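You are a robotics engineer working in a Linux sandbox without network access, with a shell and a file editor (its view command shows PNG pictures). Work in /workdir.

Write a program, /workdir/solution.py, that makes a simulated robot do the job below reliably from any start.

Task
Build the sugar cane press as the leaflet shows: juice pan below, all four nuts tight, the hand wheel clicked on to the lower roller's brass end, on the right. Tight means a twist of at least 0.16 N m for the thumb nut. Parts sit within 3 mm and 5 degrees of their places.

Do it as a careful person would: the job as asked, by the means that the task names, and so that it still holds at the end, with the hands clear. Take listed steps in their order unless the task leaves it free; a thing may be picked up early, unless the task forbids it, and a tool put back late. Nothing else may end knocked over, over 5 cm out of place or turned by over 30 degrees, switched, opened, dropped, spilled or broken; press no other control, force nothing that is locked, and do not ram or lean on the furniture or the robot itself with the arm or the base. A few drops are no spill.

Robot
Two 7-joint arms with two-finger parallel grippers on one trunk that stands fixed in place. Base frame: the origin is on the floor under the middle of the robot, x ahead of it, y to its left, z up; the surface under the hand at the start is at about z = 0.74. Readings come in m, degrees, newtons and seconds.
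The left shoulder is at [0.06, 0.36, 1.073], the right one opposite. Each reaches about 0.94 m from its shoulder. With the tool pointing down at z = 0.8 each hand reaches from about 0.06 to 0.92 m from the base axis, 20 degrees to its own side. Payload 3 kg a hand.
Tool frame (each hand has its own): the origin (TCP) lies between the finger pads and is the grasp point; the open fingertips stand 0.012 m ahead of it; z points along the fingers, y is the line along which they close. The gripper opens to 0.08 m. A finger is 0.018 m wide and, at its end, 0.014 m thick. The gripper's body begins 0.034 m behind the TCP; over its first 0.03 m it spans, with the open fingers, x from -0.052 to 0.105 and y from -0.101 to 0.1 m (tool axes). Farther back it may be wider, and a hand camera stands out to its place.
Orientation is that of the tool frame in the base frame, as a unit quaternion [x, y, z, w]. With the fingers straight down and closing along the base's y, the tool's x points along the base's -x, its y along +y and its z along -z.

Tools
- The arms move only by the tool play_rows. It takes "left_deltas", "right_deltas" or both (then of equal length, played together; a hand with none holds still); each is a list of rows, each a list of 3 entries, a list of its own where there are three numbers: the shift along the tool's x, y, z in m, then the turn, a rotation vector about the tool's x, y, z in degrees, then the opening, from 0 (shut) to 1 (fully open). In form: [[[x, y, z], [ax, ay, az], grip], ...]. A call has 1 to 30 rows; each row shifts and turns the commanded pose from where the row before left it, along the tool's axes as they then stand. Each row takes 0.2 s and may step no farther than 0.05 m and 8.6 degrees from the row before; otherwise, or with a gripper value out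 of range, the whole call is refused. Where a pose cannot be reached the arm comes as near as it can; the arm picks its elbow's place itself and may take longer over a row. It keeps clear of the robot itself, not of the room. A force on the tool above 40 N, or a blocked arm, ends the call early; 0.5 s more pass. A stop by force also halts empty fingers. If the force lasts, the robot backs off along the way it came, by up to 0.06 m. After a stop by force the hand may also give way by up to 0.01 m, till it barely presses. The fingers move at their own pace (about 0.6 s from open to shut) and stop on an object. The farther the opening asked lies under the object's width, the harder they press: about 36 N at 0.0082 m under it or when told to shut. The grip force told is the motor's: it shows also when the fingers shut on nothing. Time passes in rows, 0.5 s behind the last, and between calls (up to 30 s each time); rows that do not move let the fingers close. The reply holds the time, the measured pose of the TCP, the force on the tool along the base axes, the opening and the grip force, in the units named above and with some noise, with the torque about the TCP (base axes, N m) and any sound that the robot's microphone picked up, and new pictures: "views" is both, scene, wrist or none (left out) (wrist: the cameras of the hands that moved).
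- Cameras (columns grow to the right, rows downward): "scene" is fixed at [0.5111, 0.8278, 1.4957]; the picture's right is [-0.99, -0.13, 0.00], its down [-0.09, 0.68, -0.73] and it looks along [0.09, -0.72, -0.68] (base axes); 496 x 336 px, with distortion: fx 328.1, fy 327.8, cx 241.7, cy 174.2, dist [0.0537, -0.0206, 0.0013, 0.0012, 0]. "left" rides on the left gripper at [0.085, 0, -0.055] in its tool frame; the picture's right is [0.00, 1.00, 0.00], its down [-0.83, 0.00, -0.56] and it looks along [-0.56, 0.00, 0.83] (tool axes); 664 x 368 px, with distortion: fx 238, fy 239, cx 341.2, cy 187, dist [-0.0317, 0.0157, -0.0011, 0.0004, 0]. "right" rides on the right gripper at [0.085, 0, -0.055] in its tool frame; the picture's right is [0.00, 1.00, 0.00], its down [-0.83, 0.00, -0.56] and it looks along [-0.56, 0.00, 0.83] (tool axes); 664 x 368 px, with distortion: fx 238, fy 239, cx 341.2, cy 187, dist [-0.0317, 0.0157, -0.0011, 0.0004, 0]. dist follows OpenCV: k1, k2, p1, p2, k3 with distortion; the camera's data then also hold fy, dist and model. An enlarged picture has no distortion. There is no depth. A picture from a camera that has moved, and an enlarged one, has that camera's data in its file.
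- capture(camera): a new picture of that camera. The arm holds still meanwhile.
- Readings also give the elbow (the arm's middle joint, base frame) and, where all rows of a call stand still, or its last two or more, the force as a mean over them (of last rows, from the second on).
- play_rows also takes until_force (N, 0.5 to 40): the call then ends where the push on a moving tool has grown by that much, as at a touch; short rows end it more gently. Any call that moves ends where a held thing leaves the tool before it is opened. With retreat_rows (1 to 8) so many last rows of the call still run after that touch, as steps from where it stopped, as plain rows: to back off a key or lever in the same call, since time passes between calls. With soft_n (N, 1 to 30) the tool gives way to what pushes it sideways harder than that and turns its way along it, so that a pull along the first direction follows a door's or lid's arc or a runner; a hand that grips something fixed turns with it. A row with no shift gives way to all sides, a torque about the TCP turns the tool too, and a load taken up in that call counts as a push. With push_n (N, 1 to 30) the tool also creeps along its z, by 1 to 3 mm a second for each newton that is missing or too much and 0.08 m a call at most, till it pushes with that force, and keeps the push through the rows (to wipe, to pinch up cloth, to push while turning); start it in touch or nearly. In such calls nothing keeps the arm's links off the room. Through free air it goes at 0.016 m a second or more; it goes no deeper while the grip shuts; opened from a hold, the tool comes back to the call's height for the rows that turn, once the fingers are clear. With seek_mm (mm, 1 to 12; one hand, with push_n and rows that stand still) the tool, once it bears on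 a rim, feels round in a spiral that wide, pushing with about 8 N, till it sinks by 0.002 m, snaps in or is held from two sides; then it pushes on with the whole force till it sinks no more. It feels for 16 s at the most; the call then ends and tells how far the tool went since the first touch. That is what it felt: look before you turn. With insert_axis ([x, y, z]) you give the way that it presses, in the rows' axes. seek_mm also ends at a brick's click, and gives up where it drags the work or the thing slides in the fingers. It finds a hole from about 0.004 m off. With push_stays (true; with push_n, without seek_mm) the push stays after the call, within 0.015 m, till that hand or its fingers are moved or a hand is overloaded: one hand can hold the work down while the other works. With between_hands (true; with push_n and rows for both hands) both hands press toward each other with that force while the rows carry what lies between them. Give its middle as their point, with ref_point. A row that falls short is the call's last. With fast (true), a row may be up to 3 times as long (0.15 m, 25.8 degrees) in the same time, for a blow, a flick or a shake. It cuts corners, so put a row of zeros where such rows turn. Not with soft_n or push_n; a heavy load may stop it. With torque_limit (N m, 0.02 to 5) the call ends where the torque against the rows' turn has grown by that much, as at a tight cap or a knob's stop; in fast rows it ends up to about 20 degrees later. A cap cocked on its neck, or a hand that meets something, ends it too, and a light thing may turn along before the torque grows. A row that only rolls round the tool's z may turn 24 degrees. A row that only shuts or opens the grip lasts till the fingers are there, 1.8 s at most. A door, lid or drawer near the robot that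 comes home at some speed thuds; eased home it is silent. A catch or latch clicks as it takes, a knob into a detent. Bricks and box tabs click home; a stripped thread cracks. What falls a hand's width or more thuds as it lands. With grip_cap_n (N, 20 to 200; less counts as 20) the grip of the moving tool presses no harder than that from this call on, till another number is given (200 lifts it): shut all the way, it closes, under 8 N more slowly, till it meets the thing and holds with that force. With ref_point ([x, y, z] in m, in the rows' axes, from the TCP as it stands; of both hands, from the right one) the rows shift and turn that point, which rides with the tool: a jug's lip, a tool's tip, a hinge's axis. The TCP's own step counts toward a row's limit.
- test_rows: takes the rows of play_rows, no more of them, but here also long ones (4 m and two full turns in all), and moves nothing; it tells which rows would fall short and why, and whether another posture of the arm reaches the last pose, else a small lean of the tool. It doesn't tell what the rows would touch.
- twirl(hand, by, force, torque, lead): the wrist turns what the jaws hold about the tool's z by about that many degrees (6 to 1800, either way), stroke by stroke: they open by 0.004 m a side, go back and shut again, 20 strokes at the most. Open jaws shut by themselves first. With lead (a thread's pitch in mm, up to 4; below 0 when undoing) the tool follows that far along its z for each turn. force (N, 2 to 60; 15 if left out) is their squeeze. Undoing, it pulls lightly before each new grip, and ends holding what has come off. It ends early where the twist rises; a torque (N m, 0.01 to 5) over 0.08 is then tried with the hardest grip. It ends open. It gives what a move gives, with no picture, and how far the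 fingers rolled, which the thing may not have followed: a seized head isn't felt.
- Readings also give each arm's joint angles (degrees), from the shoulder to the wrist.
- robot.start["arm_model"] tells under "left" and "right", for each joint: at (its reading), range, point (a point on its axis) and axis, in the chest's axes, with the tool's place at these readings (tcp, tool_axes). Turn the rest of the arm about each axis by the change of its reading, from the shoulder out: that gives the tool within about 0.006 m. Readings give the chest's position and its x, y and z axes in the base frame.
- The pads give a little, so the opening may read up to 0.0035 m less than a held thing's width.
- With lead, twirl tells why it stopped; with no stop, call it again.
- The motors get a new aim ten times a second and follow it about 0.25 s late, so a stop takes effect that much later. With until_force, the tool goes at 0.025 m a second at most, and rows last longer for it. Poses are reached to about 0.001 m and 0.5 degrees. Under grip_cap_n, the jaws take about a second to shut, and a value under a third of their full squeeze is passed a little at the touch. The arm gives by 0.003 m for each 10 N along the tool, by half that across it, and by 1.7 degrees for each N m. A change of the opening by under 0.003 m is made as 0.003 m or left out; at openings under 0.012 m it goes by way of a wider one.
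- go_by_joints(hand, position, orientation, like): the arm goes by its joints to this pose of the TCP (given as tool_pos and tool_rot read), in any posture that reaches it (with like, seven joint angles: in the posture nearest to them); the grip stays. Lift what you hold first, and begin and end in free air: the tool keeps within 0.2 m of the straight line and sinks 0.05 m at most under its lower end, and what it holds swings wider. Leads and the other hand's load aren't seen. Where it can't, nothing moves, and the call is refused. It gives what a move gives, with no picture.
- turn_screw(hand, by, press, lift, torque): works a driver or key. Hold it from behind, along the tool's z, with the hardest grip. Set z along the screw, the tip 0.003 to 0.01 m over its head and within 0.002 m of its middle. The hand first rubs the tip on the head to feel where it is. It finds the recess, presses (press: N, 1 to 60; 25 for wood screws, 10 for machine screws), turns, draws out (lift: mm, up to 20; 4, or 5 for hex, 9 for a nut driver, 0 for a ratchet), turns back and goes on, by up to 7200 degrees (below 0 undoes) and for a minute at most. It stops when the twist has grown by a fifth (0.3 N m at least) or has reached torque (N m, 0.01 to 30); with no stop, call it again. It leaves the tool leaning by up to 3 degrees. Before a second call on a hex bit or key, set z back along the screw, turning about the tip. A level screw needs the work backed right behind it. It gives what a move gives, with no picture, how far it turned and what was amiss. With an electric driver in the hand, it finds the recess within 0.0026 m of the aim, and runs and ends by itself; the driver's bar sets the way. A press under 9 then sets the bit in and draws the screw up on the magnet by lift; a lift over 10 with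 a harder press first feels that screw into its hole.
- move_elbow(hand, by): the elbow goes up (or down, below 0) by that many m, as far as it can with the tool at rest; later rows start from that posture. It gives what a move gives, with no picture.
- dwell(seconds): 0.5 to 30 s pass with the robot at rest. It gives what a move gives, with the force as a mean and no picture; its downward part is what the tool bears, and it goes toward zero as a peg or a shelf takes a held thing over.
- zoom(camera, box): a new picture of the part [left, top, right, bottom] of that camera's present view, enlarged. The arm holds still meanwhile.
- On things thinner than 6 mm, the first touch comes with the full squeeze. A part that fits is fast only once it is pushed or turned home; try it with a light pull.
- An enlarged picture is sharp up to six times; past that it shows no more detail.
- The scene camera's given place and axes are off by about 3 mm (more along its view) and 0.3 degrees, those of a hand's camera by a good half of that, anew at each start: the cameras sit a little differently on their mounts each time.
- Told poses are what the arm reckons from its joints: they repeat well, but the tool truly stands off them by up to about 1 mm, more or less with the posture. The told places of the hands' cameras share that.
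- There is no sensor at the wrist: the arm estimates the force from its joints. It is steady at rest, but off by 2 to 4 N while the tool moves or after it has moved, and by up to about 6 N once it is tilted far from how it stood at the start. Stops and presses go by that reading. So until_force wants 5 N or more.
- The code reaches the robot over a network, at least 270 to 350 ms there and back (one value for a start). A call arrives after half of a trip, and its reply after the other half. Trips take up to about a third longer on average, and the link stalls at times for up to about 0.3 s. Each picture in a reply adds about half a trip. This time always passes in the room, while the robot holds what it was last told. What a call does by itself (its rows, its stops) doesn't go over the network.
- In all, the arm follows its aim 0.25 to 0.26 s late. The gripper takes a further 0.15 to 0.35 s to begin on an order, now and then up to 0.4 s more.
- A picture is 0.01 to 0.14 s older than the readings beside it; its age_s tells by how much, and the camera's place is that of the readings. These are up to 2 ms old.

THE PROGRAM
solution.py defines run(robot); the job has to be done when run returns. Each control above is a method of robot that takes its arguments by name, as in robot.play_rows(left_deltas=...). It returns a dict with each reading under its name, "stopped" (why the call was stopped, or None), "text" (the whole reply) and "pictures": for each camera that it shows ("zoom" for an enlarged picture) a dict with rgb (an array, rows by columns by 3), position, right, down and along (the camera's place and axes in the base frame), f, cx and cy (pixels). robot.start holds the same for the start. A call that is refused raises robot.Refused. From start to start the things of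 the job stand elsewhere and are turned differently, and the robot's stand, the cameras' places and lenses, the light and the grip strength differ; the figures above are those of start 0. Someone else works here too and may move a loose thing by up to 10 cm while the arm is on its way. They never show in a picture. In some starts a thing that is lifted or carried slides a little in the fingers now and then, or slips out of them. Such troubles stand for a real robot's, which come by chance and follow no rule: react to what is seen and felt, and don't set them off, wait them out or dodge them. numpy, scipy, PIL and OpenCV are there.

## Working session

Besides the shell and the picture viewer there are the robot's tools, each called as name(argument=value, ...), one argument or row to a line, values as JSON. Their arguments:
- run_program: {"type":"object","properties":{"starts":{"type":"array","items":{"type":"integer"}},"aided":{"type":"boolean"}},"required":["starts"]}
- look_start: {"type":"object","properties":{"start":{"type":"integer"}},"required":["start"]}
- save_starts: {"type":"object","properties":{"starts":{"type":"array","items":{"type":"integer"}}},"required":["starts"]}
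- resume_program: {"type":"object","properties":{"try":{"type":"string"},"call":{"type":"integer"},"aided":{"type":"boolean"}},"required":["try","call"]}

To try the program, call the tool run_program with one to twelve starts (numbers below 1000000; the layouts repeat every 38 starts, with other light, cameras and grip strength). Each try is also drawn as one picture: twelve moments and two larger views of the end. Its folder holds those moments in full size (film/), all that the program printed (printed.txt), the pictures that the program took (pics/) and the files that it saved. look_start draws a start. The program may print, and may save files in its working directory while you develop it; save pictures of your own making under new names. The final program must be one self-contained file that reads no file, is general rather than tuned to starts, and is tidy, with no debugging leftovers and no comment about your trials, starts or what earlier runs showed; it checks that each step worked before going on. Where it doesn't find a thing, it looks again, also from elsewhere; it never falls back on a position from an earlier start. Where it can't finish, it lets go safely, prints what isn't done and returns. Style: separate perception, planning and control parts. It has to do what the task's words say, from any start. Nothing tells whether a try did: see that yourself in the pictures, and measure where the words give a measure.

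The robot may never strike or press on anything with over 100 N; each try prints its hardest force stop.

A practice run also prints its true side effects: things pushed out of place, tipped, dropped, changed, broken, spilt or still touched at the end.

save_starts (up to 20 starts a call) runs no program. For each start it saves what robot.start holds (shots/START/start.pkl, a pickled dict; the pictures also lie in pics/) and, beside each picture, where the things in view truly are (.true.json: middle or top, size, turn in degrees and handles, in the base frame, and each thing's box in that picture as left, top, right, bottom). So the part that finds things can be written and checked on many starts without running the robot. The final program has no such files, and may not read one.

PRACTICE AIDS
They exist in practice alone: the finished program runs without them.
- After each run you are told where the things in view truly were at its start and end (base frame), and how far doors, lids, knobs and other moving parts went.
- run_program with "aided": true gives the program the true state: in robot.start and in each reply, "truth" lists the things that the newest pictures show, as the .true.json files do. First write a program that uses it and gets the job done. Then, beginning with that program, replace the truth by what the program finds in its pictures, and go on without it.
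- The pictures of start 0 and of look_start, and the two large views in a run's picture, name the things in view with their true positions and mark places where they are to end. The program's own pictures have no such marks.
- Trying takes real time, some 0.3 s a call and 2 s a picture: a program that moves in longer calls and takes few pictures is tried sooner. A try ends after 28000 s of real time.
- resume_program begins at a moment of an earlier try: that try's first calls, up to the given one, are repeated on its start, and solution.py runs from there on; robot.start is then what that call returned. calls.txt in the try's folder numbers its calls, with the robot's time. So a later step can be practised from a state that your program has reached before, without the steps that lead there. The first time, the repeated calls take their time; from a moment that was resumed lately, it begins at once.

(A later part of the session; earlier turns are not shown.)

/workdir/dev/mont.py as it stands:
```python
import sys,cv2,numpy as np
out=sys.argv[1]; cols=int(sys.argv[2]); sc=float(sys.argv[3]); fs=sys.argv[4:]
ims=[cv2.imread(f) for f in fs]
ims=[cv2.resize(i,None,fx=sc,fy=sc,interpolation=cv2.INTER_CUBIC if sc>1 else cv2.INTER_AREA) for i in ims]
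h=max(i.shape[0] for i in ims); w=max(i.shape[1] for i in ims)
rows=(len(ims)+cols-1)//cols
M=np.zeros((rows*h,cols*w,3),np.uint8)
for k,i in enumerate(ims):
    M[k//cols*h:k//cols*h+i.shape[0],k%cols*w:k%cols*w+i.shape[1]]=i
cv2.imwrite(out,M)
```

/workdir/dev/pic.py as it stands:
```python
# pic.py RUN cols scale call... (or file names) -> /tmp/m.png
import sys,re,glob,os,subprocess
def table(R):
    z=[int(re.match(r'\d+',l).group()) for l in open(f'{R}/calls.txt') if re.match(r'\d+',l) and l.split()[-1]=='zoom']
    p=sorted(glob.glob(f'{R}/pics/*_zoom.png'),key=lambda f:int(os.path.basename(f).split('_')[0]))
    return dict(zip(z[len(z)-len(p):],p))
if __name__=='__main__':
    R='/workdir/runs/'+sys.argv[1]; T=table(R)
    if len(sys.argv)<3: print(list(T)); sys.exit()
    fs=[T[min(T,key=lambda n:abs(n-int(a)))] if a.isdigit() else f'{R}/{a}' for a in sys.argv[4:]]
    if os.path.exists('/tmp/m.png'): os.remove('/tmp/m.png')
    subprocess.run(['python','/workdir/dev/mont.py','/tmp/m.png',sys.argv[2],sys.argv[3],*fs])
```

run_program(
  starts=[300,301,302,303,304,305,306,307,309,310,311,312],
  aided=true,
)

```text
start 300: the program ran to its end; ended at 2341 s after 821 calls; force stops 0; side effects: cp cap1 was dropped, not set down; cp tray was dropped, not set down; cp mid1 was dropped, not set down; picture: runs/040_start300/film.png
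truly, at the start (base frame, m): juice pan middle [0.722, -0.379, 0.755], turned -10.0 degrees; bottom bearing middle [0.576, 0.265, 0.751], turned 99.0 degrees; bottom bearing middle [0.906, 0.123, 0.751], turned 171.0 degrees; spacer bearing middle [0.771, 0.388, 0.765], turned 119.0 degrees; spacer bearing middle [0.596, 0.11, 0.765], turned -20.0 degrees; clamp bearing middle [0.588, 0.005, 0.756], turned -136.0 degrees; clamp bearing middle [0.724, -0.193, 0.756], turned -173.0 degrees; drive roller middle [0.727, 0.194, 0.77], turned 168.0 degrees; plain roller middle [0.808, 0.19, 0.77], turned 168.0 degrees; thumb nut middle [0.595, -0.065, 0.748], turned -169.0 degrees; thumb nut middle [0.65, -0.192, 0.748], turned -165.0 degrees; thumb nut middle [0.555, -0.318, 0.748], turned -153.0 degrees; thumb nut middle [0.535, -0.25, 0.748], turned 119.0 degrees; hand wheel middle [0.835, -0.231, 0.805], turned 64.0 degrees; roller rest middle [0.767, 0.199, 0.748], turned -102.0 degrees
truly, at the end (base frame, m): juice pan middle [0.759, -0.01, 0.767], turned -90.0 degrees; bottom bearing middle [0.757, -0.072, 0.821], turned -90.0 degrees; bottom bearing middle [0.758, 0.052, 0.821], turned -90.0 degrees; spacer bearing middle [0.757, -0.072, 0.857], turned 90.0 degrees; spacer bearing middle [0.758, 0.052, 0.857], turned 90.0 degrees; clamp bearing middle [0.757, -0.072, 0.898], turned -90.0 degrees; clamp bearing middle [0.757, 0.052, 0.898], turned -90.0 degrees; drive roller middle [0.757, -0.022, 0.832], turned 0.0 degrees; plain roller middle [0.758, -0.009, 0.882], turned -180.0 degrees; thumb nut middle [0.787, -0.072, 0.923], turned -174.0 degrees; thumb nut middle [0.727, -0.072, 0.923], turned 22.0 degrees; thumb nut middle [0.727, 0.052, 0.923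], turned -128.0 degrees; thumb nut middle [0.787, 0.052, 0.923], turned 156.0 degrees; hand wheel middle [0.835, -0.231, 0.805], turned 64.0 degrees; clay lid middle [0.572, 0.71, 0.757], turned -90.0 degrees; clay lid middle [0.572, 0.8, 0.757], turned -90.0 degrees
Trouble: dropped on purpose.
Trouble: dropped on purpose.
Trouble: the bottom bearing is not where it was.
Trouble: the bottom bearing slipped.
Trouble: dropped on purpose.
Trouble: the clamp bearing is not where it was.
Trouble: the spacer bearing slipped.
Trouble: dropped on purpose.
Trouble: the right hand did not get through: it fell short.
821 left over []

start 301: the program ran to its end; ended at 195 s after 107 calls; force stops 0; side effects: none; picture: runs/040_start301/film.png
truly, at the start (base frame, m): juice pan middle [0.688, -0.384, 0.755], turned 97.0 degrees; bottom bearing middle [0.531, 0.28, 0.751], turned -137.0 degrees; bottom bearing middle [0.667, 0.417, 0.751], turned 133.0 degrees; spacer bearing middle [0.476, 0.429, 0.765], turned -147.0 degrees; spacer bearing middle [0.488, 0.01, 0.765], turned -154.0 degrees; clamp bearing middle [0.53, 0.161, 0.756], turned 84.0 degrees; clamp bearing middle [0.815, 0.187, 0.756], turned 165.0 degrees; drive roller middle [0.626, 0.165, 0.77], turned 171.0 degrees; plain roller middle [0.707, 0.165, 0.77], turned 171.0 degrees; thumb nut middle [0.491, -0.073, 0.748], turned -156.0 degrees; thumb nut middle [0.503, -0.176, 0.748], turned 63.0 degrees; thumb nut middle [0.497, -0.248, 0.748], turned 91.0 degrees; thumb nut middle [0.493, -0.424, 0.748], turned -25.0 degrees; hand wheel middle [0.644, -0.215, 0.805], turned 100.0 degrees; wheel holder middle [0.643, -0.211, 0.757], turned -80.0 degrees; roller rest middle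 [0.666, 0.172, 0.748], turned -99.0 degrees
truly, at the end (base frame, m): juice pan middle [0.679, -0.01, 0.771], turned 90.0 degrees; bottom bearing middle [0.531, 0.28, 0.751], turned -137.0 degrees; bottom bearing middle [0.667, 0.417, 0.751], turned 133.0 degrees; spacer bearing middle [0.476, 0.429, 0.765], turned -147.0 degrees; spacer bearing middle [0.488, 0.01, 0.765], turned -154.0 degrees; clamp bearing middle [0.53, 0.161, 0.756], turned 84.0 degrees; clamp bearing middle [0.815, 0.187, 0.756], turned 165.0 degrees; drive roller middle [0.626, 0.165, 0.77], turned 171.0 degrees; plain roller middle [0.707, 0.165, 0.77], turned 171.0 degrees; thumb nut middle [0.491, -0.073, 0.748], turned -156.0 degrees; thumb nut middle [0.503, -0.176, 0.748], turned 63.0 degrees; thumb nut middle [0.497, -0.248, 0.748], turned 91.0 degrees; thumb nut middle [0.493, -0.424, 0.748], turned -25.0 degrees; hand wheel middle [0.644, -0.215, 0.805], turned 100.0 degrees; clay lid middle [0.472, 0.71, 0.757], turned -90.0 degrees; clay lid middle [0.472, 0.8, 0.757], turned -90.0 degrees
Trouble: dropped on purpose.
107 left over ['juice pan']

start 302: the program ran to its end; ended at 1688 s after 558 calls; force stops 0; side effects: none; picture: runs/040_start302/film.png
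truly, at the start (base frame, m): juice pan middle [0.703, -0.293, 0.755], turned 173.0 degrees; bottom bearing middle [0.707, 0.477, 0.751], turned 172.0 degrees; bottom bearing middle [0.613, 0.286, 0.751], turned -57.0 degrees; spacer bearing middle [0.548, 0.12, 0.765], turned 54.0 degrees; spacer bearing middle [0.541, 0.461, 0.765], turned -14.0 degrees; clamp bearing middle [0.509, -0.011, 0.756], turned -132.0 degrees; clamp bearing middle [0.61, 0.211, 0.756], turned 111.0 degrees; drive roller middle [0.733, 0.301, 0.77], turned 159.0 degrees; plain roller middle [0.813, 0.285, 0.77], turned 159.0 degrees; thumb nut middle [0.688, -0.097, 0.748], turned -42.0 degrees; thumb nut middle [0.635, -0.178, 0.748], turned 52.0 degrees; thumb nut middle [0.618, -0.117, 0.748], turned 95.0 degrees; thumb nut middle [0.553, -0.245, 0.748], turned -174.0 degrees; hand wheel middle [0.815, -0.139, 0.805], turned 57.0 degrees; roller rest middle [0.773, 0.3, 0.748], turned -111.0 degrees
truly, at the end (base frame, m): juice pan middle [0.706, 0.09, 0.767], turned -90.0 degrees; bottom bearing middle [0.707, 0.029, 0.821], turned 90.0 degrees; bottom bearing middle [0.708, 0.151, 0.821], turned -90.0 degrees; spacer bearing middle [0.707, 0.152, 0.857], turned 89.0 degrees; spacer bearing middle [0.706, 0.028, 0.857], turned -90.0 degrees; clamp bearing middle [0.706, 0.027, 0.898], turned -90.0 degrees; clamp bearing middle [0.707, 0.152, 0.898], turned 90.0 degrees; drive roller middle [0.707, 0.078, 0.832], turned 180.0 degrees; plain roller middle [0.708, 0.091, 0.882], turned 179.0 degrees; thumb nut middle [0.677, 0.028, 0.923], turned -68.0 degrees; thumb nut middle [0.737, 0.152, 0.923], turned 67.0 degrees; thumb nut middle [0.759, 0.077, 0.769], turned 147.0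 degrees; thumb nut middle [0.737, 0.028, 0.923], turned -158.0 degrees; hand wheel middle [0.815, -0.139, 0.805], turned 57.0 degrees; clay lid middle [0.522, 0.81, 0.757], turned -90.0 degrees; clay lid middle [0.612, 0.74, 0.757], turned -90.0 degrees
Trouble: dropped on purpose.
Trouble: the fingers missed the bottom bearing.
Trouble: dropped on purpose.
Trouble: the thumb nut slipped.
Trouble: the thumb nut did not follow the hand.
558 left over ['thumb nut']

start 303: the program ran to its end; ended at 853 s after 371 calls; force stops 0; side effects: none; picture: runs/040_start303/film.png
truly, at the start (base frame, m): juice pan middle [0.702, -0.186, 0.755], turned -163.0 degrees; bottom bearing middle [0.731, 0.392, 0.751], turned -102.0 degrees; bottom bearing middle [0.469, 0.374, 0.751], turned -172.0 degrees; spacer bearing middle [0.465, 0.165, 0.765], turned 146.0 degrees; spacer bearing middle [0.748, 0.287, 0.765], turned -10.0 degrees; clamp bearing middle [0.625, 0.52, 0.756], turned 106.0 degrees; clamp bearing middle [0.517, -0.009, 0.756], turned -122.0 degrees; drive roller middle [0.545, 0.36, 0.77], turned 178.0 degrees; plain roller middle [0.625, 0.37, 0.77], turned 178.0 degrees; thumb nut middle [0.635, -0.027, 0.748], turned -2.0 degrees; thumb nut middle [0.448, 0.068, 0.748], turned -112.0 degrees; thumb nut middle [0.588, -0.067, 0.748], turned -83.0 degrees; thumb nut middle [0.522, -0.122, 0.748], turned 119.0 degrees; hand wheel middle [0.728, -0.033, 0.805], turned 90.0 degrees; roller rest middle [0.583, 0.372, 0.748], turned -92.0 degrees
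truly, at the end (base frame, m): juice pan middle [0.656, 0.14, 0.767], turned 90.0 degrees; bottom bearing middle [0.657, 0.201, 0.821], turned -90.0 degrees; bottom bearing middle [0.656, 0.078, 0.821], turned -90.0 degrees; spacer bearing middle [0.657, 0.078, 0.857], turned -90.0 degrees; spacer bearing middle [0.707, 0.15, 0.82], turned -90.0 degrees; clamp bearing middle [0.625, 0.52, 0.756], turned 106.0 degrees; clamp bearing middle [0.517, -0.009, 0.756], turned -122.0 degrees; drive roller middle [0.656, 0.128, 0.832], turned -180.0 degrees; plain roller middle [0.625, 0.37, 0.77], turned 178.0 degrees; thumb nut middle [0.635, -0.027, 0.748], turned -2.0 degrees; thumb nut middle [0.448, 0.068, 0.748], turned -112.0 degrees; thumb nut middle [0.588, -0.067, 0.748], turned -83.0 degrees; thumb nut middle [0.522, -0.122, 0.748], turned 119.0 degrees; hand wheel middle [0.728, -0.033, 0.805], turned 90.0 degrees; clay lid middle [0.472, 0.86, 0.757], turned -90.0 degrees; clay lid middle [0.562, 0.79, 0.757], turned -90.0 degrees
Trouble: dropped on purpose.
Trouble: the bottom bearing is not where it was.
Trouble: dropped on purpose.
Trouble: the spacer bearing is not where it was.
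371 left over ['spacer bearing']

start 304: the program ran to its end; ended at 534 s after 278 calls; force stops 0; side effects: none; picture: runs/040_start304/film.png
truly, at the start (base frame, m): juice pan middle [0.738, -0.286, 0.755], turned 87.0 degrees; bottom bearing middle [0.53, 0.339, 0.751], turned 8.0 degrees; bottom bearing middle [0.607, 0.463, 0.751], turned 43.0 degrees; spacer bearing middle [0.548, 0.247, 0.765], turned 96.0 degrees; spacer bearing middle [0.611, 0.352, 0.765], turned 100.0 degrees; clamp bearing middle [0.539, 0.15, 0.756], turned 153.0 degrees; clamp bearing middle [0.558, -0.095, 0.756], turned 110.0 degrees; drive roller middle [0.734, 0.241, 0.77], turned 157.0 degrees; plain roller middle [0.812, 0.221, 0.77], turned 157.0 degrees; thumb nut middle [0.514, -0.03, 0.748], turned 162.0 degrees; thumb nut middle [0.663, -0.112, 0.748], turned -61.0 degrees; thumb nut middle [0.559, -0.201, 0.748], turned 154.0 degrees; thumb nut middle [0.664, -0.178, 0.748], turned -177.0 degrees; hand wheel middle [0.799, -0.146, 0.805], turned 105.0 degrees; roller rest middle [0.774, 0.238, 0.748], turned -113.0 degrees
truly, at the end (base frame, m): juice pan middle [0.716, 0.04, 0.771], turned 90.0 degrees; bottom bearing middle [0.53, 0.339, 0.751], turned 8.0 degrees; bottom bearing middle [0.607, 0.463, 0.751], turned 43.0 degrees; spacer bearing middle [0.548, 0.247, 0.765], turned 96.0 degrees; spacer bearing middle [0.611, 0.352, 0.765], turned 100.0 degrees; clamp bearing middle [0.539, 0.15, 0.756], turned 153.0 degrees; clamp bearing middle [0.558, -0.095, 0.756], turned 110.0 degrees; drive roller middle [0.734, 0.241, 0.77], turned 157.0 degrees; plain roller middle [0.812, 0.221, 0.77], turned 157.0 degrees; thumb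 nut middle [0.514, -0.03, 0.748], turned 162.0 degrees; thumb nut middle [0.663, -0.112, 0.748], turned -61.0 degrees; thumb nut middle [0.559, -0.201, 0.748], turned 154.0 degrees; thumb nut middle [0.664, -0.178, 0.748], turned -177.0 degrees; hand wheel middle [0.799, -0.146, 0.805], turned 105.0 degrees; clay lid middle [0.522, 0.76, 0.757], turned -90.0 degrees; clay lid middle [0.612, 0.69, 0.757], turned -90.0 degrees
Trouble: dropped on purpose.
Trouble: the hand touched something on its way to the juice pan.
Trouble: the juice pan is not where it was.
278 left over ['juice pan']

start 305: the program ran to its end; ended at 1307 s after 628 calls; force stops 0; side effects: none; picture: runs/040_start305/film.png
truly, at the start (base frame, m): juice pan middle [0.684, -0.167, 0.755], turned -106.0 degrees; bottom bearing middle [0.593, 0.495, 0.751], turned 146.0 degrees; bottom bearing middle [0.391, 0.187, 0.751], turned -44.0 degrees; spacer bearing middle [0.674, 0.232, 0.765], turned -85.0 degrees; spacer bearing middle [0.425, 0.404, 0.765], turned 172.0 degrees; clamp bearing middle [0.67, 0.018, 0.756], turned 148.0 degrees; clamp bearing middle [0.405, 0.096, 0.756], turned 69.0 degrees; drive roller middle [0.498, 0.274, 0.77], turned 172.0 degrees; plain roller middle [0.579, 0.275, 0.77], turned 172.0 degrees; thumb nut middle [0.347, -0.019, 0.748], turned 163.0 degrees; thumb nut middle [0.35, -0.133, 0.748], turned -132.0 degrees; thumb nut middle [0.548, -0.202, 0.748], turned -177.0 degrees; thumb nut middle [0.382, -0.273, 0.748], turned -62.0 degrees; hand wheel middle [0.487, -0.073, 0.805], turned 101.0 degrees; roller rest middle [0.538, 0.282, 0.748], turned -98.0 degrees; leaflet middle [0.849, 0.184, 0.873], turned -90.0 degrees
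truly, at the end (base frame, m): juice pan middle [0.556, 0.091, 0.767], turned -90.0 degrees; bottom bearing middle [0.585, 0.112, 0.767], turned 93.0 degrees; bottom bearing middle [0.557, 0.027, 0.821], turned -90.0 degrees; spacer bearing middle [0.674, 0.232, 0.765], turned -85.0 degrees; spacer bearing middle [0.425, 0.404, 0.765], turned 172.0 degrees; clamp bearing middle [0.67, 0.018, 0.756], turned 148.0 degrees; clamp bearing middle [0.405, 0.096, 0.756], turned 69.0 degrees; drive roller middle [0.498, 0.274, 0.77], turned 172.0 degrees; plain roller middle [0.579, 0.275, 0.77], turned 172.0 degrees; thumb nut middle [0.347, -0.019, 0.748], turned 163.0 degrees; thumb nut middle [0.35, -0.133, 0.748], turned -132.0 degrees; thumb nut middle [0.548, -0.202, 0.748], turned -177.0 degrees; thumb nut middle [0.382, -0.273, 0.748], turned -62.0 degrees; hand wheel middle [0.487, -0.073, 0.805], turned 101.0 degrees; clay lid middle [0.462, 0.74, 0.757], turned -90.0 degrees; clay lid middle [0.372, 0.81, 0.757], turned -90.0 degrees
Trouble: dropped on purpose.
Trouble: the bottom bearing is not where it was.
628 left over ['bottom bearing']

start 306: the program ran to its end; ended at 1064 s after 491 calls; force stops 1, the hardest at 40 N; side effects: none; picture: runs/040_start306/film.png
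truly, at the start (base frame, m): juice pan middle [0.696, -0.327, 0.755], turned 95.0 degrees; bottom bearing middle [0.64, 0.482, 0.751], turned 90.0 degrees; bottom bearing middle [0.566, 0.386, 0.751], turned -80.0 degrees; spacer bearing middle [0.533, 0.218, 0.765], turned 106.0 degrees; spacer bearing middle [0.825, 0.142, 0.765], turned 25.0 degrees; clamp bearing middle [0.518, 0.144, 0.756], turned 54.0 degrees; clamp bearing middle [0.545, -0.116, 0.756], turned -96.0 degrees; drive roller middle [0.709, 0.283, 0.77], turned -166.0 degrees; plain roller middle [0.783, 0.314, 0.77], turned -166.0 degrees; thumb nut middle [0.53, 0.013, 0.748], turned 123.0 degrees; thumb nut middle [0.514, -0.042, 0.748], turned 25.0 degrees; thumb nut middle [0.579, -0.176, 0.748], turned -68.0 degrees; thumb nut middle [0.522, -0.229, 0.748], turned 155.0 degrees; hand wheel middle [0.773, -0.2, 0.805], turned 125.0 degrees; roller rest middle [0.742, 0.304, 0.748], turned -76.0 degrees; wheel holder middle [0.771, -0.197, 0.757], turned -55.0 degrees
truly, at the end (base frame, m): juice pan middle [0.707, 0.04, 0.767], turned 90.0 degrees; bottom bearing middle [0.707, 0.102, 0.821], turned 90.0 degrees; bottom bearing middle [0.708, -0.022, 0.821], turned 90.0 degrees; spacer bearing middle [0.707, -0.021, 0.857], turned 90.0 degrees; spacer bearing middle [0.866, -0.048, 0.765], turned 8.0 degrees; clamp bearing middle [0.518, 0.144, 0.756], turned 54.0 degrees; clamp bearing middle [0.545, -0.116, 0.756], turned -96.0 degrees; drive roller middle [0.708, 0.029, 0.832], turned -180.0 degrees; plain roller middle [0.783, 0.314, 0.77], turned -166.0 degrees; thumb nut middle [0.53, 0.013, 0.748], turned 123.0 degrees; thumb nut middle [0.514, -0.042, 0.748], turned 25.0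 degrees; thumb nut middle [0.579, -0.176, 0.748], turned -68.0 degrees; thumb nut middle [0.522, -0.229, 0.748], turned 155.0 degrees; hand wheel middle [0.773, -0.2, 0.805], turned 125.0 degrees; clay lid middle [0.522, 0.76, 0.757], turned -90.0 degrees; clay lid middle [0.612, 0.69, 0.757], turned -90.0 degrees
Trouble: dropped on purpose.
Trouble: dropped on purpose.
Trouble: the right hand did not get through: stopped in row 2 (right hand): the arm was blocked; the commanded pose is now the measured one.
Trouble: the right hand did not get through: stopped in row 2 (right hand): the arm was blocked; the commanded pose is now the measured one.
Trouble: the right hand did not get through: stopped in row 2 (right hand): the force on the tool passed its limit at 40 N (the readings are from after the stop); the commanded pose is now the measured one.
Trouble: the fingertip missed the spacer bearing.
491 left over ['spacer bearing']

start 307: the program ran to its end; ended at 1200 s after 566 calls; force stops 0; side effects: none; picture: runs/040_start307/film.png
truly, at the start (base frame, m): juice pan middle [0.634, -0.285, 0.755], turned -53.0 degrees; bottom bearing middle [0.572, 0.362, 0.751], turned -160.0 degrees; bottom bearing middle [0.463, 0.421, 0.751], turned 1.0 degrees; spacer bearing middle [0.554, 0.116, 0.765], turned -6.0 degrees; spacer bearing middle [0.451, 0.254, 0.765], turned -17.0 degrees; clamp bearing middle [0.472, 0.15, 0.756], turned -46.0 degrees; clamp bearing middle [0.569, -0.138, 0.756], turned -31.0 degrees; drive roller middle [0.678, 0.369, 0.77], turned 161.0 degrees; plain roller middle [0.758, 0.356, 0.77], turned 161.0 degrees; thumb nut middle [0.493, 0.024, 0.748], turned 148.0 degrees; thumb nut middle [0.48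, -0.132, 0.748], turned -157.0 degrees; thumb nut middle [0.519, -0.06, 0.748], turned -44.0 degrees; thumb nut middle [0.508, -0.225, 0.748], turned -175.0 degrees; hand wheel middle [0.753, -0.111, 0.805], turned 113.0 degrees
truly, at the end (base frame, m): juice pan middle [0.657, 0.091, 0.767], turned 90.0 degrees; bottom bearing middle [0.656, 0.152, 0.821], turned 90.0 degrees; bottom bearing middle [0.657, 0.028, 0.821], turned -90.0 degrees; spacer bearing middle [0.657, 0.027, 0.857], turned -90.0 degrees; spacer bearing middle [0.657, 0.151, 0.857], turned -90.0 degrees; clamp bearing middle [0.657, 0.028, 0.898], turned -90.0 degrees; clamp bearing middle [0.697, 0.115, 0.787], turned -75.0 degrees; drive roller middle [0.657, 0.079, 0.832], turned -180.0 degrees; plain roller middle [0.657, 0.091, 0.882], turned 180.0 degrees; thumb nut middle [0.493, 0.024, 0.748], turned 148.0 degrees; thumb nut middle [0.48, -0.132, 0.748], turned -157.0 degrees; thumb nut middle [0.519, -0.06, 0.748], turned -44.0 degrees; thumb nut middle [0.508, -0.225, 0.748], turned -175.0 degrees; hand wheel middle [0.753, -0.111, 0.805], turned 113.0 degrees; clay lid middle [0.472, 0.81, 0.757], turned -90.0 degrees; clay lid middle [0.562, 0.74, 0.757], turned -90.0 degrees
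Trouble: dropped on purpose.
Trouble: the fingers missed the bottom bearing.
Trouble: dropped on purpose.
566 left over ['clamp bearing']

start 309: the program ran to its end; ended at 1290 s after 610 calls; force stops 0; side effects: none; picture: runs/040_start309/film.png
truly, at the start (base frame, m): juice pan middle [0.727, -0.368, 0.755], turned -73.0 degrees; bottom bearing middle [0.708, 0.339, 0.751], turned -132.0 degrees; bottom bearing middle [0.583, 0.241, 0.751], turned -21.0 degrees; spacer bearing middle [0.671, 0.233, 0.765], turned 16.0 degrees; spacer bearing middle [0.533, 0.128, 0.765], turned -9.0 degrees; clamp bearing middle [0.69, 0.101, 0.756], turned -76.0 degrees; clamp bearing middle [0.611, -0.031, 0.756], turned -17.0 degrees; drive roller middle [0.8, 0.237, 0.77], turned 178.0 degrees; plain roller middle [0.88, 0.248, 0.77], turned 178.0 degrees; thumb nut middle [0.55, -0.201, 0.748], turned -6.0 degrees; thumb nut middle [0.548, -0.155, 0.748], turned 171.0 degrees; thumb nut middle [0.654, -0.215, 0.748], turned -161.0 degrees; thumb nut middle [0.565, -0.257, 0.748], turned -50.0 degrees; hand wheel middle [0.796, -0.2, 0.805], turned 61.0 degrees; roller rest middle [0.838, 0.249, 0.748], turned -92.0 degrees
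truly, at the end (base frame, m): juice pan middle [0.758, -0.009, 0.767], turned -90.0 degrees; bottom bearing middle [0.758, -0.072, 0.821], turned -90.0 degrees; bottom bearing middle [0.755, -0.008, 0.766], turned 172.0 degrees; spacer bearing middle [0.671, 0.233, 0.765], turned 16.0 degrees; spacer bearing middle [0.533, 0.128, 0.765], turned -9.0 degrees; clamp bearing middle [0.69, 0.101, 0.756], turned -76.0 degrees; clamp bearing middle [0.611, -0.031, 0.756], turned -17.0 degrees; drive roller middle [0.8, 0.237, 0.77], turned 178.0 degrees; plain roller middle [0.88, 0.248, 0.77], turned 178.0 degrees; thumb nut middle [0.55, -0.201, 0.748], turned -6.0 degrees; thumb nut middle [0.548, -0.155, 0.748], turned 171.0 degrees; thumb nut middle [0.654, -0.215, 0.748], turned -161.0 degrees; thumb nut middle [0.565, -0.257, 0.748], turned -50.0 degrees; hand wheel middle [0.796, -0.2, 0.805], turned 61.0 degrees; clay lid middle [0.572, 0.71, 0.757], turned -90.0 degrees; clay lid middle [0.572, 0.8, 0.757], turned -90.0 degrees
Trouble: the fingers missed the juice pan.
Trouble: dropped on purpose.
Trouble: dropped on purpose.
610 left over ['bottom bearing']

start 310: the program ran to its end; ended at 939 s after 464 calls; force stops 0; side effects: none; picture: runs/040_start310/film.png
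truly, at the start (base frame, m): juice pan middle [0.487, -0.231, 0.755], turned -84.0 degrees; bottom bearing middle [0.406, 0.364, 0.751], turned 59.0 degrees; bottom bearing middle [0.407, 0.514, 0.751], turned 85.0 degrees; spacer bearing middle [0.412, 0.206, 0.765], turned 37.0 degrees; spacer bearing middle [0.711, 0.146, 0.765], turned 28.0 degrees; clamp bearing middle [0.495, 0.305, 0.756], turned -2.0 degrees; clamp bearing middle [0.703, -0.007, 0.756], turned 134.0 degrees; drive roller middle [0.578, 0.343, 0.77], turned 169.0 degrees; plain roller middle [0.659, 0.34, 0.77], turned 169.0 degrees; thumb nut middle [0.363, 0.071, 0.748], turned -115.0 degrees; thumb nut middle [0.423, -0.046, 0.748], turned 126.0 degrees; thumb nut middle [0.346, -0.065, 0.748], turned -121.0 degrees; thumb nut middle [0.374, -0.22, 0.748], turned 115.0 degrees; hand wheel middle [0.659, -0.135, 0.805], turned 115.0 degrees; wheel holder middle [0.657, -0.131, 0.757], turned -65.0 degrees; roller rest middle [0.618, 0.349, 0.748], turned -101.0 degrees
truly, at the end (base frame, m): juice pan middle [0.554, 0.09, 0.767], turned -90.0 degrees; bottom bearing middle [0.557, 0.152, 0.821], turned 90.0 degrees; bottom bearing middle [0.556, 0.028, 0.821], turned 90.0 degrees; spacer bearing middle [0.557, 0.028, 0.857], turned 91.0 degrees; spacer bearing middle [0.509, 0.074, 0.798], turned -177.0 degrees; clamp bearing middle [0.495, 0.305, 0.756], turned -2.0 degrees; clamp bearing middle [0.703, -0.007, 0.756], turned 134.0 degrees; drive roller middle [0.557, 0.079, 0.832], turned -180.0 degrees; plain roller middle [0.659, 0.34, 0.77], turned 169.0 degrees; thumb nut middle [0.363, 0.071, 0.748], turned -115.0 degrees; thumb nut middle [0.423, -0.046, 0.748], turned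 126.0 degrees; thumb nut middle [0.346, -0.065, 0.748], turned -121.0 degrees; thumb nut middle [0.374, -0.22, 0.748], turned 115.0 degrees; hand wheel middle [0.659, -0.135, 0.805], turned 115.0 degrees; clay lid middle [0.462, 0.74, 0.757], turned -90.0 degrees; clay lid middle [0.372, 0.81, 0.757], turned -90.0 degrees
Trouble: dropped on purpose.
Trouble: the juice pan is not where it was.
Trouble: dropped on purpose.
464 left over ['spacer bearing']

start 311: the program ran to its end; ended at 939 s after 424 calls; force stops 0; side effects: none; picture: runs/040_start311/film.png
truly, at the start (base frame, m): juice pan middle [0.7, -0.244, 0.755], turned -97.0 degrees; bottom bearing middle [0.498, 0.323, 0.751], turned 151.0 degrees; bottom bearing middle [0.477, 0.553, 0.751], turned -29.0 degrees; spacer bearing middle [0.6, 0.256, 0.765], turned 69.0 degrees; spacer bearing middle [0.516, -0.118, 0.765], turned 19.0 degrees; clamp bearing middle [0.474, 0.208, 0.756], turned -105.0 degrees; clamp bearing middle [0.489, 0.095, 0.756], turned -121.0 degrees; drive roller middle [0.622, 0.413, 0.77], turned 162.0 degrees; plain roller middle [0.702, 0.4, 0.77], turned 162.0 degrees; thumb nut middle [0.525, -0.011, 0.748], turned 105.0 degrees; thumb nut middle [0.452, -0.01, 0.748], turned 116.0 degrees; thumb nut middle [0.453, -0.095, 0.748], turned -171.0 degrees; thumb nut middle [0.56, -0.27, 0.748], turned -32.0 degrees; hand wheel middle [0.666, -0.018, 0.805], turned 103.0 degrees; roller rest middle [0.662, 0.414, 0.748], turned -108.0 degrees; wheel holder middle [0.665, -0.014, 0.757], turned -77.0 degrees
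truly, at the end (base frame, m): juice pan middle [0.658, 0.138, 0.767], turned -90.0 degrees; bottom bearing middle [0.657, 0.202, 0.821], turned 90.0 degrees; bottom bearing middle [0.657, 0.078, 0.821], turned -90.0 degrees; spacer bearing middle [0.657, 0.201, 0.857], turned -90.0 degrees; spacer bearing middle [0.657, 0.078, 0.857], turned 90.0 degrees; clamp bearing middle [0.657, 0.078, 0.898], turned -90.0 degrees; clamp bearing middle [0.811, 0.111, 0.75], turned -130.0 degrees; drive roller middle [0.657, 0.129, 0.832], turned 180.0 degrees; plain roller middle [0.657, 0.141, 0.881], turned -178.0 degrees; thumb nut middle [0.525, -0.011, 0.748], turned 105.0 degrees; thumb nut middle [0.452, -0.01, 0.748], turned 116.0 degrees; thumb nut middle [0.453, -0.095, 0.748], turned -171.0 degrees; thumb nut middle [0.56, -0.27, 0.748], turned -32.0 degrees; hand wheel middle [0.666, -0.018, 0.805], turned 103.0 degrees; clay lid middle [0.472, 0.86, 0.757], turned -90.0 degrees; clay lid middle [0.562, 0.79, 0.757], turned -90.0 degrees
Trouble: dropped on purpose.
Trouble: dropped on purpose.
Trouble: the spacer bearing is not where it was.
Trouble: dropped on purpose.
424 left over ['clamp bearing']

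start 312: the program ran to its end; ended at 596 s after 297 calls; force stops 0; side effects: none; picture: runs/040_start312/film.png
truly, at the start (base frame, m): juice pan middle [0.546, -0.265, 0.755], turned 25.0 degrees; bottom bearing middle [0.543, 0.552, 0.751], turned -177.0 degrees; bottom bearing middle [0.388, 0.604, 0.751], turned -138.0 degrees; spacer bearing middle [0.427, 0.252, 0.765], turned -118.0 degrees; spacer bearing middle [0.454, 0.504, 0.765], turned -59.0 degrees; clamp bearing middle [0.416, 0.109, 0.756], turned -100.0 degrees; clamp bearing middle [0.69, 0.137, 0.756], turned 163.0 degrees; drive roller middle [0.594, 0.393, 0.77], turned -172.0 degrees; plain roller middle [0.672, 0.418, 0.77], turned -172.0 degrees; thumb nut middle [0.323, 0.144, 0.748], turned -173.0 degrees; thumb nut middle [0.387, 0.029, 0.748], turned -6.0 degrees; thumb nut middle [0.378, -0.022, 0.748], turned -177.0 degrees; thumb nut middle [0.53, -0.128, 0.748], turned -110.0 degrees; hand wheel middle [0.584, -0.001, 0.805], turned 60.0 degrees; roller rest middle [0.63, 0.412, 0.748], turned -82.0 degrees; leaflet middle [0.855, 0.292, 0.873], turned -92.0 degrees
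truly, at the end (base frame, m): juice pan middle [0.574, 0.189, 0.771], turned 91.0 degrees; bottom bearing middle [0.543, 0.552, 0.751], turned -177.0 degrees; bottom bearing middle [0.388, 0.604, 0.751], turned -138.0 degrees; spacer bearing middle [0.427, 0.252, 0.765], turned -118.0 degrees; spacer bearing middle [0.454, 0.504, 0.765], turned -59.0 degrees; clamp bearing middle [0.416, 0.109, 0.756], turned -100.0 degrees; clamp bearing middle [0.69, 0.137, 0.756], turned 163.0 degrees; drive roller middle [0.594, 0.393, 0.77], turned -172.0 degrees; plain roller middle [0.672, 0.418, 0.77], turned -172.0 degrees; thumb nut middle [0.323, 0.144, 0.748], turned -173.0 degrees; thumb nut middle [0.387, 0.029, 0.748], turned -6.0 degrees; thumb nut middle [0.378, -0.022, 0.748], turned -177.0 degrees; thumb nut middle [0.53, -0.128, 0.748], turned -110.0 degrees; hand wheel middle [0.584, -0.001, 0.805], turned 60.0 degrees; clay lid middle [0.462, 0.84, 0.757], turned -90.0 degrees; clay lid middle [0.372, 0.91, 0.757], turned -90.0 degrees
Trouble: dropped on purpose.
Trouble: the hand touched something on its way to the juice pan.
Trouble: the hand touched something on its way to the juice pan.
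297 left over ['juice pan']
```

```bash
cd /workdir
cp dev/solution_v2.py solution.py
for s in 301 304 312; do echo "== $s"; grep '^#' runs/040_start$s/log.txt | sed -n '/DROP /,$p' | grep -v "held" | cut -c1-250 | sed 's/np.float64//g' | head -14; done
```

```text
== 301
# 54 DROP juice pan [0.0187 0.0003 0.1398]
# 57 DROPPED [([0.679, -0.01, 0.771], 90.0, 3)] frame [ 0.6572 -0.009   0.74  ]
# 57 RECOVER dropped on purpose
# 70 NOW juice pan [ 0.3737 -0.3785  0.755 ] 0.0 views [67, 70] None true [([0.679, -0.01, 0.771], 90.0, 3)]
# 76 NOW juice pan [ 0.3757 -0.3749  0.755 ] 0.0 views [73, 76] None true [([0.679, -0.01, 0.771], 90.0, 3)]
# 86 NOW juice pan [ 0.3505 -0.3734  0.755 ] 0.0 views [83, 86] None true [([0.679, -0.01, 0.771], 90.0, 3)]
# 99 NOW juice pan [ 0.9035 -0.269   0.755 ] 0.0 views [96, 99] (('jui', 0.901, -0.261, 0.755, 1.0, 0.14), -180, array([0., 0., 1.])) true [([0.679, -0.01, 0.771], 90.0, 3)]
# 99 NOW looked [ 0.6018 -0.0091  0.8871] missing []
# 105 NOW juice pan [ 0.901 -0.261  0.755] 0.0 views [102, 105] None true [([0.679, -0.01, 0.771], 90.0, 3)]
# 105 installed False juice pan cpu 18 true [([0.679, -0.01, 0.771], 90.0, 3)] [ 0.6572 -0.009   0.767 ]
# left over ['juice pan']
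== 304
# 53 DROP juice pan [ 0.0118 -0.0043  0.2232]
# 56 DROPPED [([0.715, 0.039, 0.771], 90.0, 3)] frame [0.707  0.0392 0.74  ]
# 56 RECOVER dropped on purpose
# 66 NOW juice pan [ 0.4167 -0.31    0.755 ] 0.0 views [63, 66] None true [([0.715, 0.039, 0.771], 90.0, 3)]
# 96 NOW juice pan [ 0.3979 -0.3275  0.755 ] 0.0 views [93, 96] None true [([0.715, 0.039, 0.771], 90.0, 3)]
# 102 NOW juice pan [ 0.3979 -0.3305  0.755 ] 0.0 views [99, 102] None true [([0.715, 0.039, 0.771], 90.0, 3)]
# 109 NOW looked [0.6448 0.0358 0.9701] missing ['juice pan']
# 118 NOW juice pan [0.71   0.0404 0.768 ] 0.013 views [115, 118] (('jui', 0.714, 0.038, 0.768, 1.0, 0.43), 179, array([0., 0., 1.])) true [([0.715, 0.039, 0.771], 90.0, 3)]
# 118 NOW press juice pan missing [] [('jui', 0.714, 0.038, 0.768, 1.0, 0.43)] [([0.715, 0.039, 0.771], 90.0, 3)]
# 118 take right juice pan [0.7135 0.0384 0.768 ] to SEAT [0.707  0.0392 0.767 ] 1.2 1.0 cpu 19
# 123 RECOVER the hand touched something on its way to the juice pan
# 140 NOW juice pan [ 0.4235 -0.3123  0.755 ] 0.0 views [137, 140] None true [([0.716, 0.04, 0.771], 90.0, 3)]
# 167 NOW juice pan [ 0.397 -0.331  0.755] 0.0 views [164, 167] None true [([0.716, 0.04, 0.771], 90.0, 3)]
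# 173 NOW juice pan [ 0.3985 -0.3264  0.755 ] 0.0 views [170, 173] None true [([0.716, 0.04, 0.771], 90.0, 3)]
== 312
# 54 DROP juice pan [ 0.0077 -0.0019  0.2203]
# 57 DROPPED [([0.572, 0.189, 0.771], 90.0, 3)] frame [0.5584 0.1895 0.74  ]
# 57 RECOVER dropped on purpose
# 73 NOW juice pan [ 0.2708 -0.16    0.755 ] 0.0 views [69, 73] None true [([0.572, 0.189, 0.771], 90.0, 3)]
# 81 NOW juice pan [ 0.2673 -0.1637  0.755 ] 0.0 views [77, 81] None true [([0.572, 0.189, 0.771], 90.0, 3)]
# 103 NOW juice pan [ 0.2511 -0.1818  0.755 ] 0.0 views [100, 103] None true [([0.572, 0.189, 0.771], 90.0, 3)]
# 123 NOW looked [0.4922 0.1871 0.9679] missing ['juice pan']
# 134 NOW juice pan [0.5616 0.1903 0.768 ] 0.013 views [131, 134] (('jui', 0.572, 0.191, 0.768, 1.0, 0.47), 1, array([0., 0., 1.])) true [([0.572, 0.189, 0.771], 90.0, 3)]
# 134 NOW press juice pan missing [] [('jui', 0.572, 0.191, 0.768, 1.0, 0.47)] [([0.572, 0.189, 0.771], 90.0, 3)]
# 134 take left juice pan [0.5718 0.1906 0.768 ] to table [ 0.3684 -0.1905  0.755 ] 1.8 0.6 cpu 23
# 139 RECOVER the hand touched something on its way to the juice pan
# 154 NOW juice pan [ 0.2786 -0.1755  0.755 ] 0.0 views [151, 154] None true [([0.574, 0.188, 0.771], 91.0, 3)]
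# 173 NOW juice pan [ 0.2526 -0.1815  0.755 ] 0.0 views [170, 173] None true [([0.574, 0.188, 0.771], 91.0, 3)]
# 179 NOW juice pan [ 0.2511 -0.1772  0.755 ] 0.0 views [176, 179] None true [([0.574, 0.188, 0.771], 91.0, 3)]
```

```bash
cd /workdir; for s in 300 302 303 305 306 307 309 310 311; do echo "$s: $(grep -h '^# [0-9]* \(pan \|installed True juice\)' runs/040_start$s/log.txt | sed 's/installed True juice pan cpu [0-9]*//; s/ \+/ /g' | cut -c1-110 | tr '\n' ' ')"; done; grep -h -A40 PHANTOM runs/040_*/log.txt | grep "NOW press" | awk '{print $5,$6,$7,$8,$9,$10,$11,$12}' | sort | uniq -c
```

```text
300: # 136 pan [-0.3 0.1 0. ]mm [ 0. 0. -0.03]deg # 137 true [([0.757, -0.01, 0.767], -90.0, 0)] [ 0.7566 -0.0115 0.767 ] 
302: # 133 pan [-0.7 -1. 0. ]mm [ 0. 0. -0.27]deg # 134 true [([0.706, 0.089, 0.767], -90.0, 0)] [0.7073 0.09 0.767 ] 
303: # 68 pan [-1.1 -0.2 0. ]mm [ 0. 0. -0.42]deg # 69 true [([0.656, 0.14, 0.767], 90.0, 0)] [0.6555 0.1395 0.767 ] 
305: # 58 pan [-1. 0.7 0. ]mm [ 0. 0. -0.33]deg # 59 true [([0.556, 0.091, 0.767], -90.0, 0)] [0.556 0.0904 0.767 ] 
306: # 141 pan [-1.2 2.4 0. ]mm [0. 0. 0.18]deg # 149 pan [-0.2 -0.1 0. ]mm [ 0. 0. -0.36]deg # 150 true [([0.707, 0.04, 0.767], 90.0, 0)] [0.7067 0.0402 0.767 ] 
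307: # 181 pan [-0.7 1. 0. ]mm [ 0. 0. -0.62]deg # 182 true [([0.656, 0.091, 0.767], 89.0, 0)] [0.6565 0.0896 0.767 ] 
309: # 139 pan [ 0.5 -0.3 0. ]mm [ 0. 0. -0.47]deg # 140 true [([0.757, -0.011, 0.767], -90.0, 0)] [ 0.7581 -0.0094 0.767 ] 
310: # 248 pan [-0.7 -0. 0. ]mm [ 0. 0. -0.14]deg # 249 true [([0.557, 0.09, 0.767], -90.0, 0)] [0.5562 0.0907 0.767 ] 
311: # 155 pan [-0.4 -1.3 0. ]mm [0. 0. 0.18]deg # 156 true [([0.657, 0.139, 0.767], -90.0, 0)] [0.6567 0.1404 0.767 ] 
      1 bottom bearing missing ['bottom bearing'] [] [([0.406, 0.364,
      1 bottom bearing missing ['bottom bearing'] [] [([0.464, 0.093,
      1 bottom bearing missing ['bottom bearing'] [] [([0.547, 0.276,
      1 bottom bearing missing ['bottom bearing'] [] [([0.572, 0.362,
      1 bottom bearing missing ['bottom bearing'] [] [([0.707, 0.477,
      1 bottom bearing missing ['bottom bearing'] [] [([0.708, 0.339,
      1 clamp bearing missing ['clamp bearing'] [('cla', 0.76, 0.118,
      1 juice pan missing ['juice pan'] [] [([0.702, -0.186,
      1 spacer bearing missing ['spacer bearing'] [] [([0.533, 0.218,
      1 spacer bearing missing ['spacer bearing'] [] [([0.548, 0.12,
      1 spacer bearing missing ['spacer bearing'] [] [([0.572, 0.535,
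      1 thumb nut missing ['thumb nut'] [('thu', 0.757, 0.077,
      1 thumb nut missing ['thumb nut'] [] [([0.595, -0.065,
      1 thumb nut missing ['thumb nut'] [] [([0.787, -0.072,
```

```bash
cd /workdir; grep -E "^(12[0-3]) " runs/040_start304/log.txt | cut -c1-330; grep -E "^(13[6-9]) " runs/040_start312/log.txt | cut -c1-330; for s in 304 312; do grep '^#' runs/040_start$s/log.txt | sed -n '/DROP /,$p' | grep -v "held\|None true" | cut -c1-200 | sed 's/np.float64//g' | tail -n +9; done; python dev/pic.py 040_start304 3 0.7 115 118 121
```

```text
120 224.7 play_rows right 7 {} [0.6396, 0.0391, 0.8496] F [0.0, 0.9, 0.6] M [-0.2, -0.03, 0.01] w 0.014 0.1 J [44.6, 43.2, -12.2, 89.0, 11.0, 49.0, -60.7]  
122 226.5 play_rows right 2 {} [0.6306, 0.0384, 0.8199] F [0.4, 1.4, 0.8] M [-0.23, 0.03, 0.04] w 0.014 0.1 J [44.1, 44.8, -10.7, 90.9, 10.7, 45.3, -63.8]  
123 228.8 play_rows right 9 {'until_force': 7.0} [0.6313, 0.0382, 0.7947] F [0.7, 1.6, -1.0] M [-0.22, 0.03, 0.09] w 0.014 0.4 J [43.4, 47.6, -10.0, 90.1, 10.7, 43.3, -63.8] stopped in row 7 (right hand): the force on the tool changed by as much as was asked; the commanded pose now lies on the row's line, as far along as the too
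136 285.8 play_rows left 27 {} [0.632, 0.1439, 0.8515] F [0.7, -0.3, 1.9] M [0.01, -0.01, 0.05] w 0.0136 0.1 J [3.1, 38.8, 18.5, 95.5, -5.1, 66.2, -157.1]  
138 287.6 play_rows left 2 {} [0.6375, 0.1472, 0.8201] F [0.9, 0.7, 0.6] M [-0.07, 0.07, 0.03] w 0.0136 0.0 J [3.2, 42.5, 17.8, 94.4, -5.3, 63.6, -155.9]  
139 290.0 play_rows left 10 {'until_force': 7.0} [0.6374, 0.1469, 0.7951] F [0.8, 0.7, 0.8] M [-0.14, 0.06, -0.02] w 0.0136 0.0 J [3.5, 45.2, 17.5, 93.9, -6.1, 61.5, -155.7] stopped in row 8 (left hand): the force on the tool changed by as much as was asked; the commanded pose now lies on the row's line, as far along as the tool
# 180 NOW looked [0.6313 0.0382 0.7947] missing ['juice pan']
# 192 NOW juice pan [0.7117 0.0403 0.768 ] 0.013 views [189, 192] (('jui', 0.714, 0.039, 0.768, 1.0, 0.44), -1, array([0., 0., 1.])) true [([0.716, 0.04, 0.771], 90.0, 3)]
# 192 NOW press juice pan missing [] [('jui', 0.714, 0.039, 0.768, 1.0, 0.44)] [([0.716, 0.04, 0.771], 90.0, 3)]
# 192 take right juice pan [0.7138 0.0389 0.768 ] to SEAT [0.707  0.0392 0.767 ] 3.3 3.0 cpu 27
# 195 RECOVER the juice pan is not where it was
# 258 NOW looked [0.641  0.0401 0.851 ] missing ['juice pan']
# 270 NOW juice pan [0.7098 0.0406 0.768 ] 0.013 views [267, 270] (('jui', 0.714, 0.039, 0.768, 1.0, 0.43), -1, array([0., 0., 1.])) true [([0.716, 0.04, 0.771], 90.0, 3)]
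# 270 NOW press juice pan missing [] [('jui', 0.714, 0.039, 0.768, 1.0, 0.43)] [([0.716, 0.04, 0.771], 90.0, 3)]
# 276 NOW juice pan [0.714  0.0387 0.768 ] 0.0 views [273, 276] (('jui', 0.714, 0.039, 0.768, 1.0, 0.43), -1, array([0., 0., 1.])) true [([0.716, 0.04, 0.771], 90.0, 3)]
# 276 installed False juice pan cpu 39 true [([0.716, 0.04, 0.771], 90.0, 3)] [0.707  0.0392 0.767 ]
# left over ['juice pan']
# 199 NOW looked [0.6374 0.1469 0.7951] missing ['juice pan']
# 210 NOW juice pan [0.5637 0.189  0.768 ] 0.013 views [207, 210] (('jui', 0.574, 0.186, 0.768, 1.0, 0.5), 1, array([0., 0., 1.])) true [([0.574, 0.188, 0.771], 91.0, 3)]
# 210 NOW press juice pan missing [] [('jui', 0.574, 0.186, 0.768, 1.0, 0.5)] [([0.574, 0.188, 0.771], 91.0, 3)]
# 210 take left juice pan [0.5737 0.1861 0.768 ] to table [ 0.3684 -0.1905  0.755 ] 3.2 0.6 cpu 34
# 215 RECOVER the hand touched something on its way to the juice pan
# 278 NOW looked [0.6378 0.1484 0.8028] missing ['juice pan']
# 289 NOW juice pan [0.5631 0.1905 0.768 ] 0.013 views [286, 289] (('jui', 0.574, 0.187, 0.768, 1.0, 0.5), 1, array([0., 0., 1.])) true [([0.574, 0.189, 0.771], 91.0, 3)]
# 289 NOW press juice pan missing [] [('jui', 0.574, 0.187, 0.768, 1.0, 0.5)] [([0.574, 0.189, 0.771], 91.0, 3)]
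# 295 NOW juice pan [0.5738 0.1866 0.768 ] 0.0 views [292, 295] (('jui', 0.574, 0.185, 0.768, 1.0, 0.51), 1, array([0., 0., 1.])) true [([0.574, 0.189, 0.771], 91.0, 3)]
# 295 installed False juice pan cpu 49 true [([0.574, 0.189, 0.771], 91.0, 3)] [0.5584 0.1895 0.767 ]
# left over ['juice pan']
```

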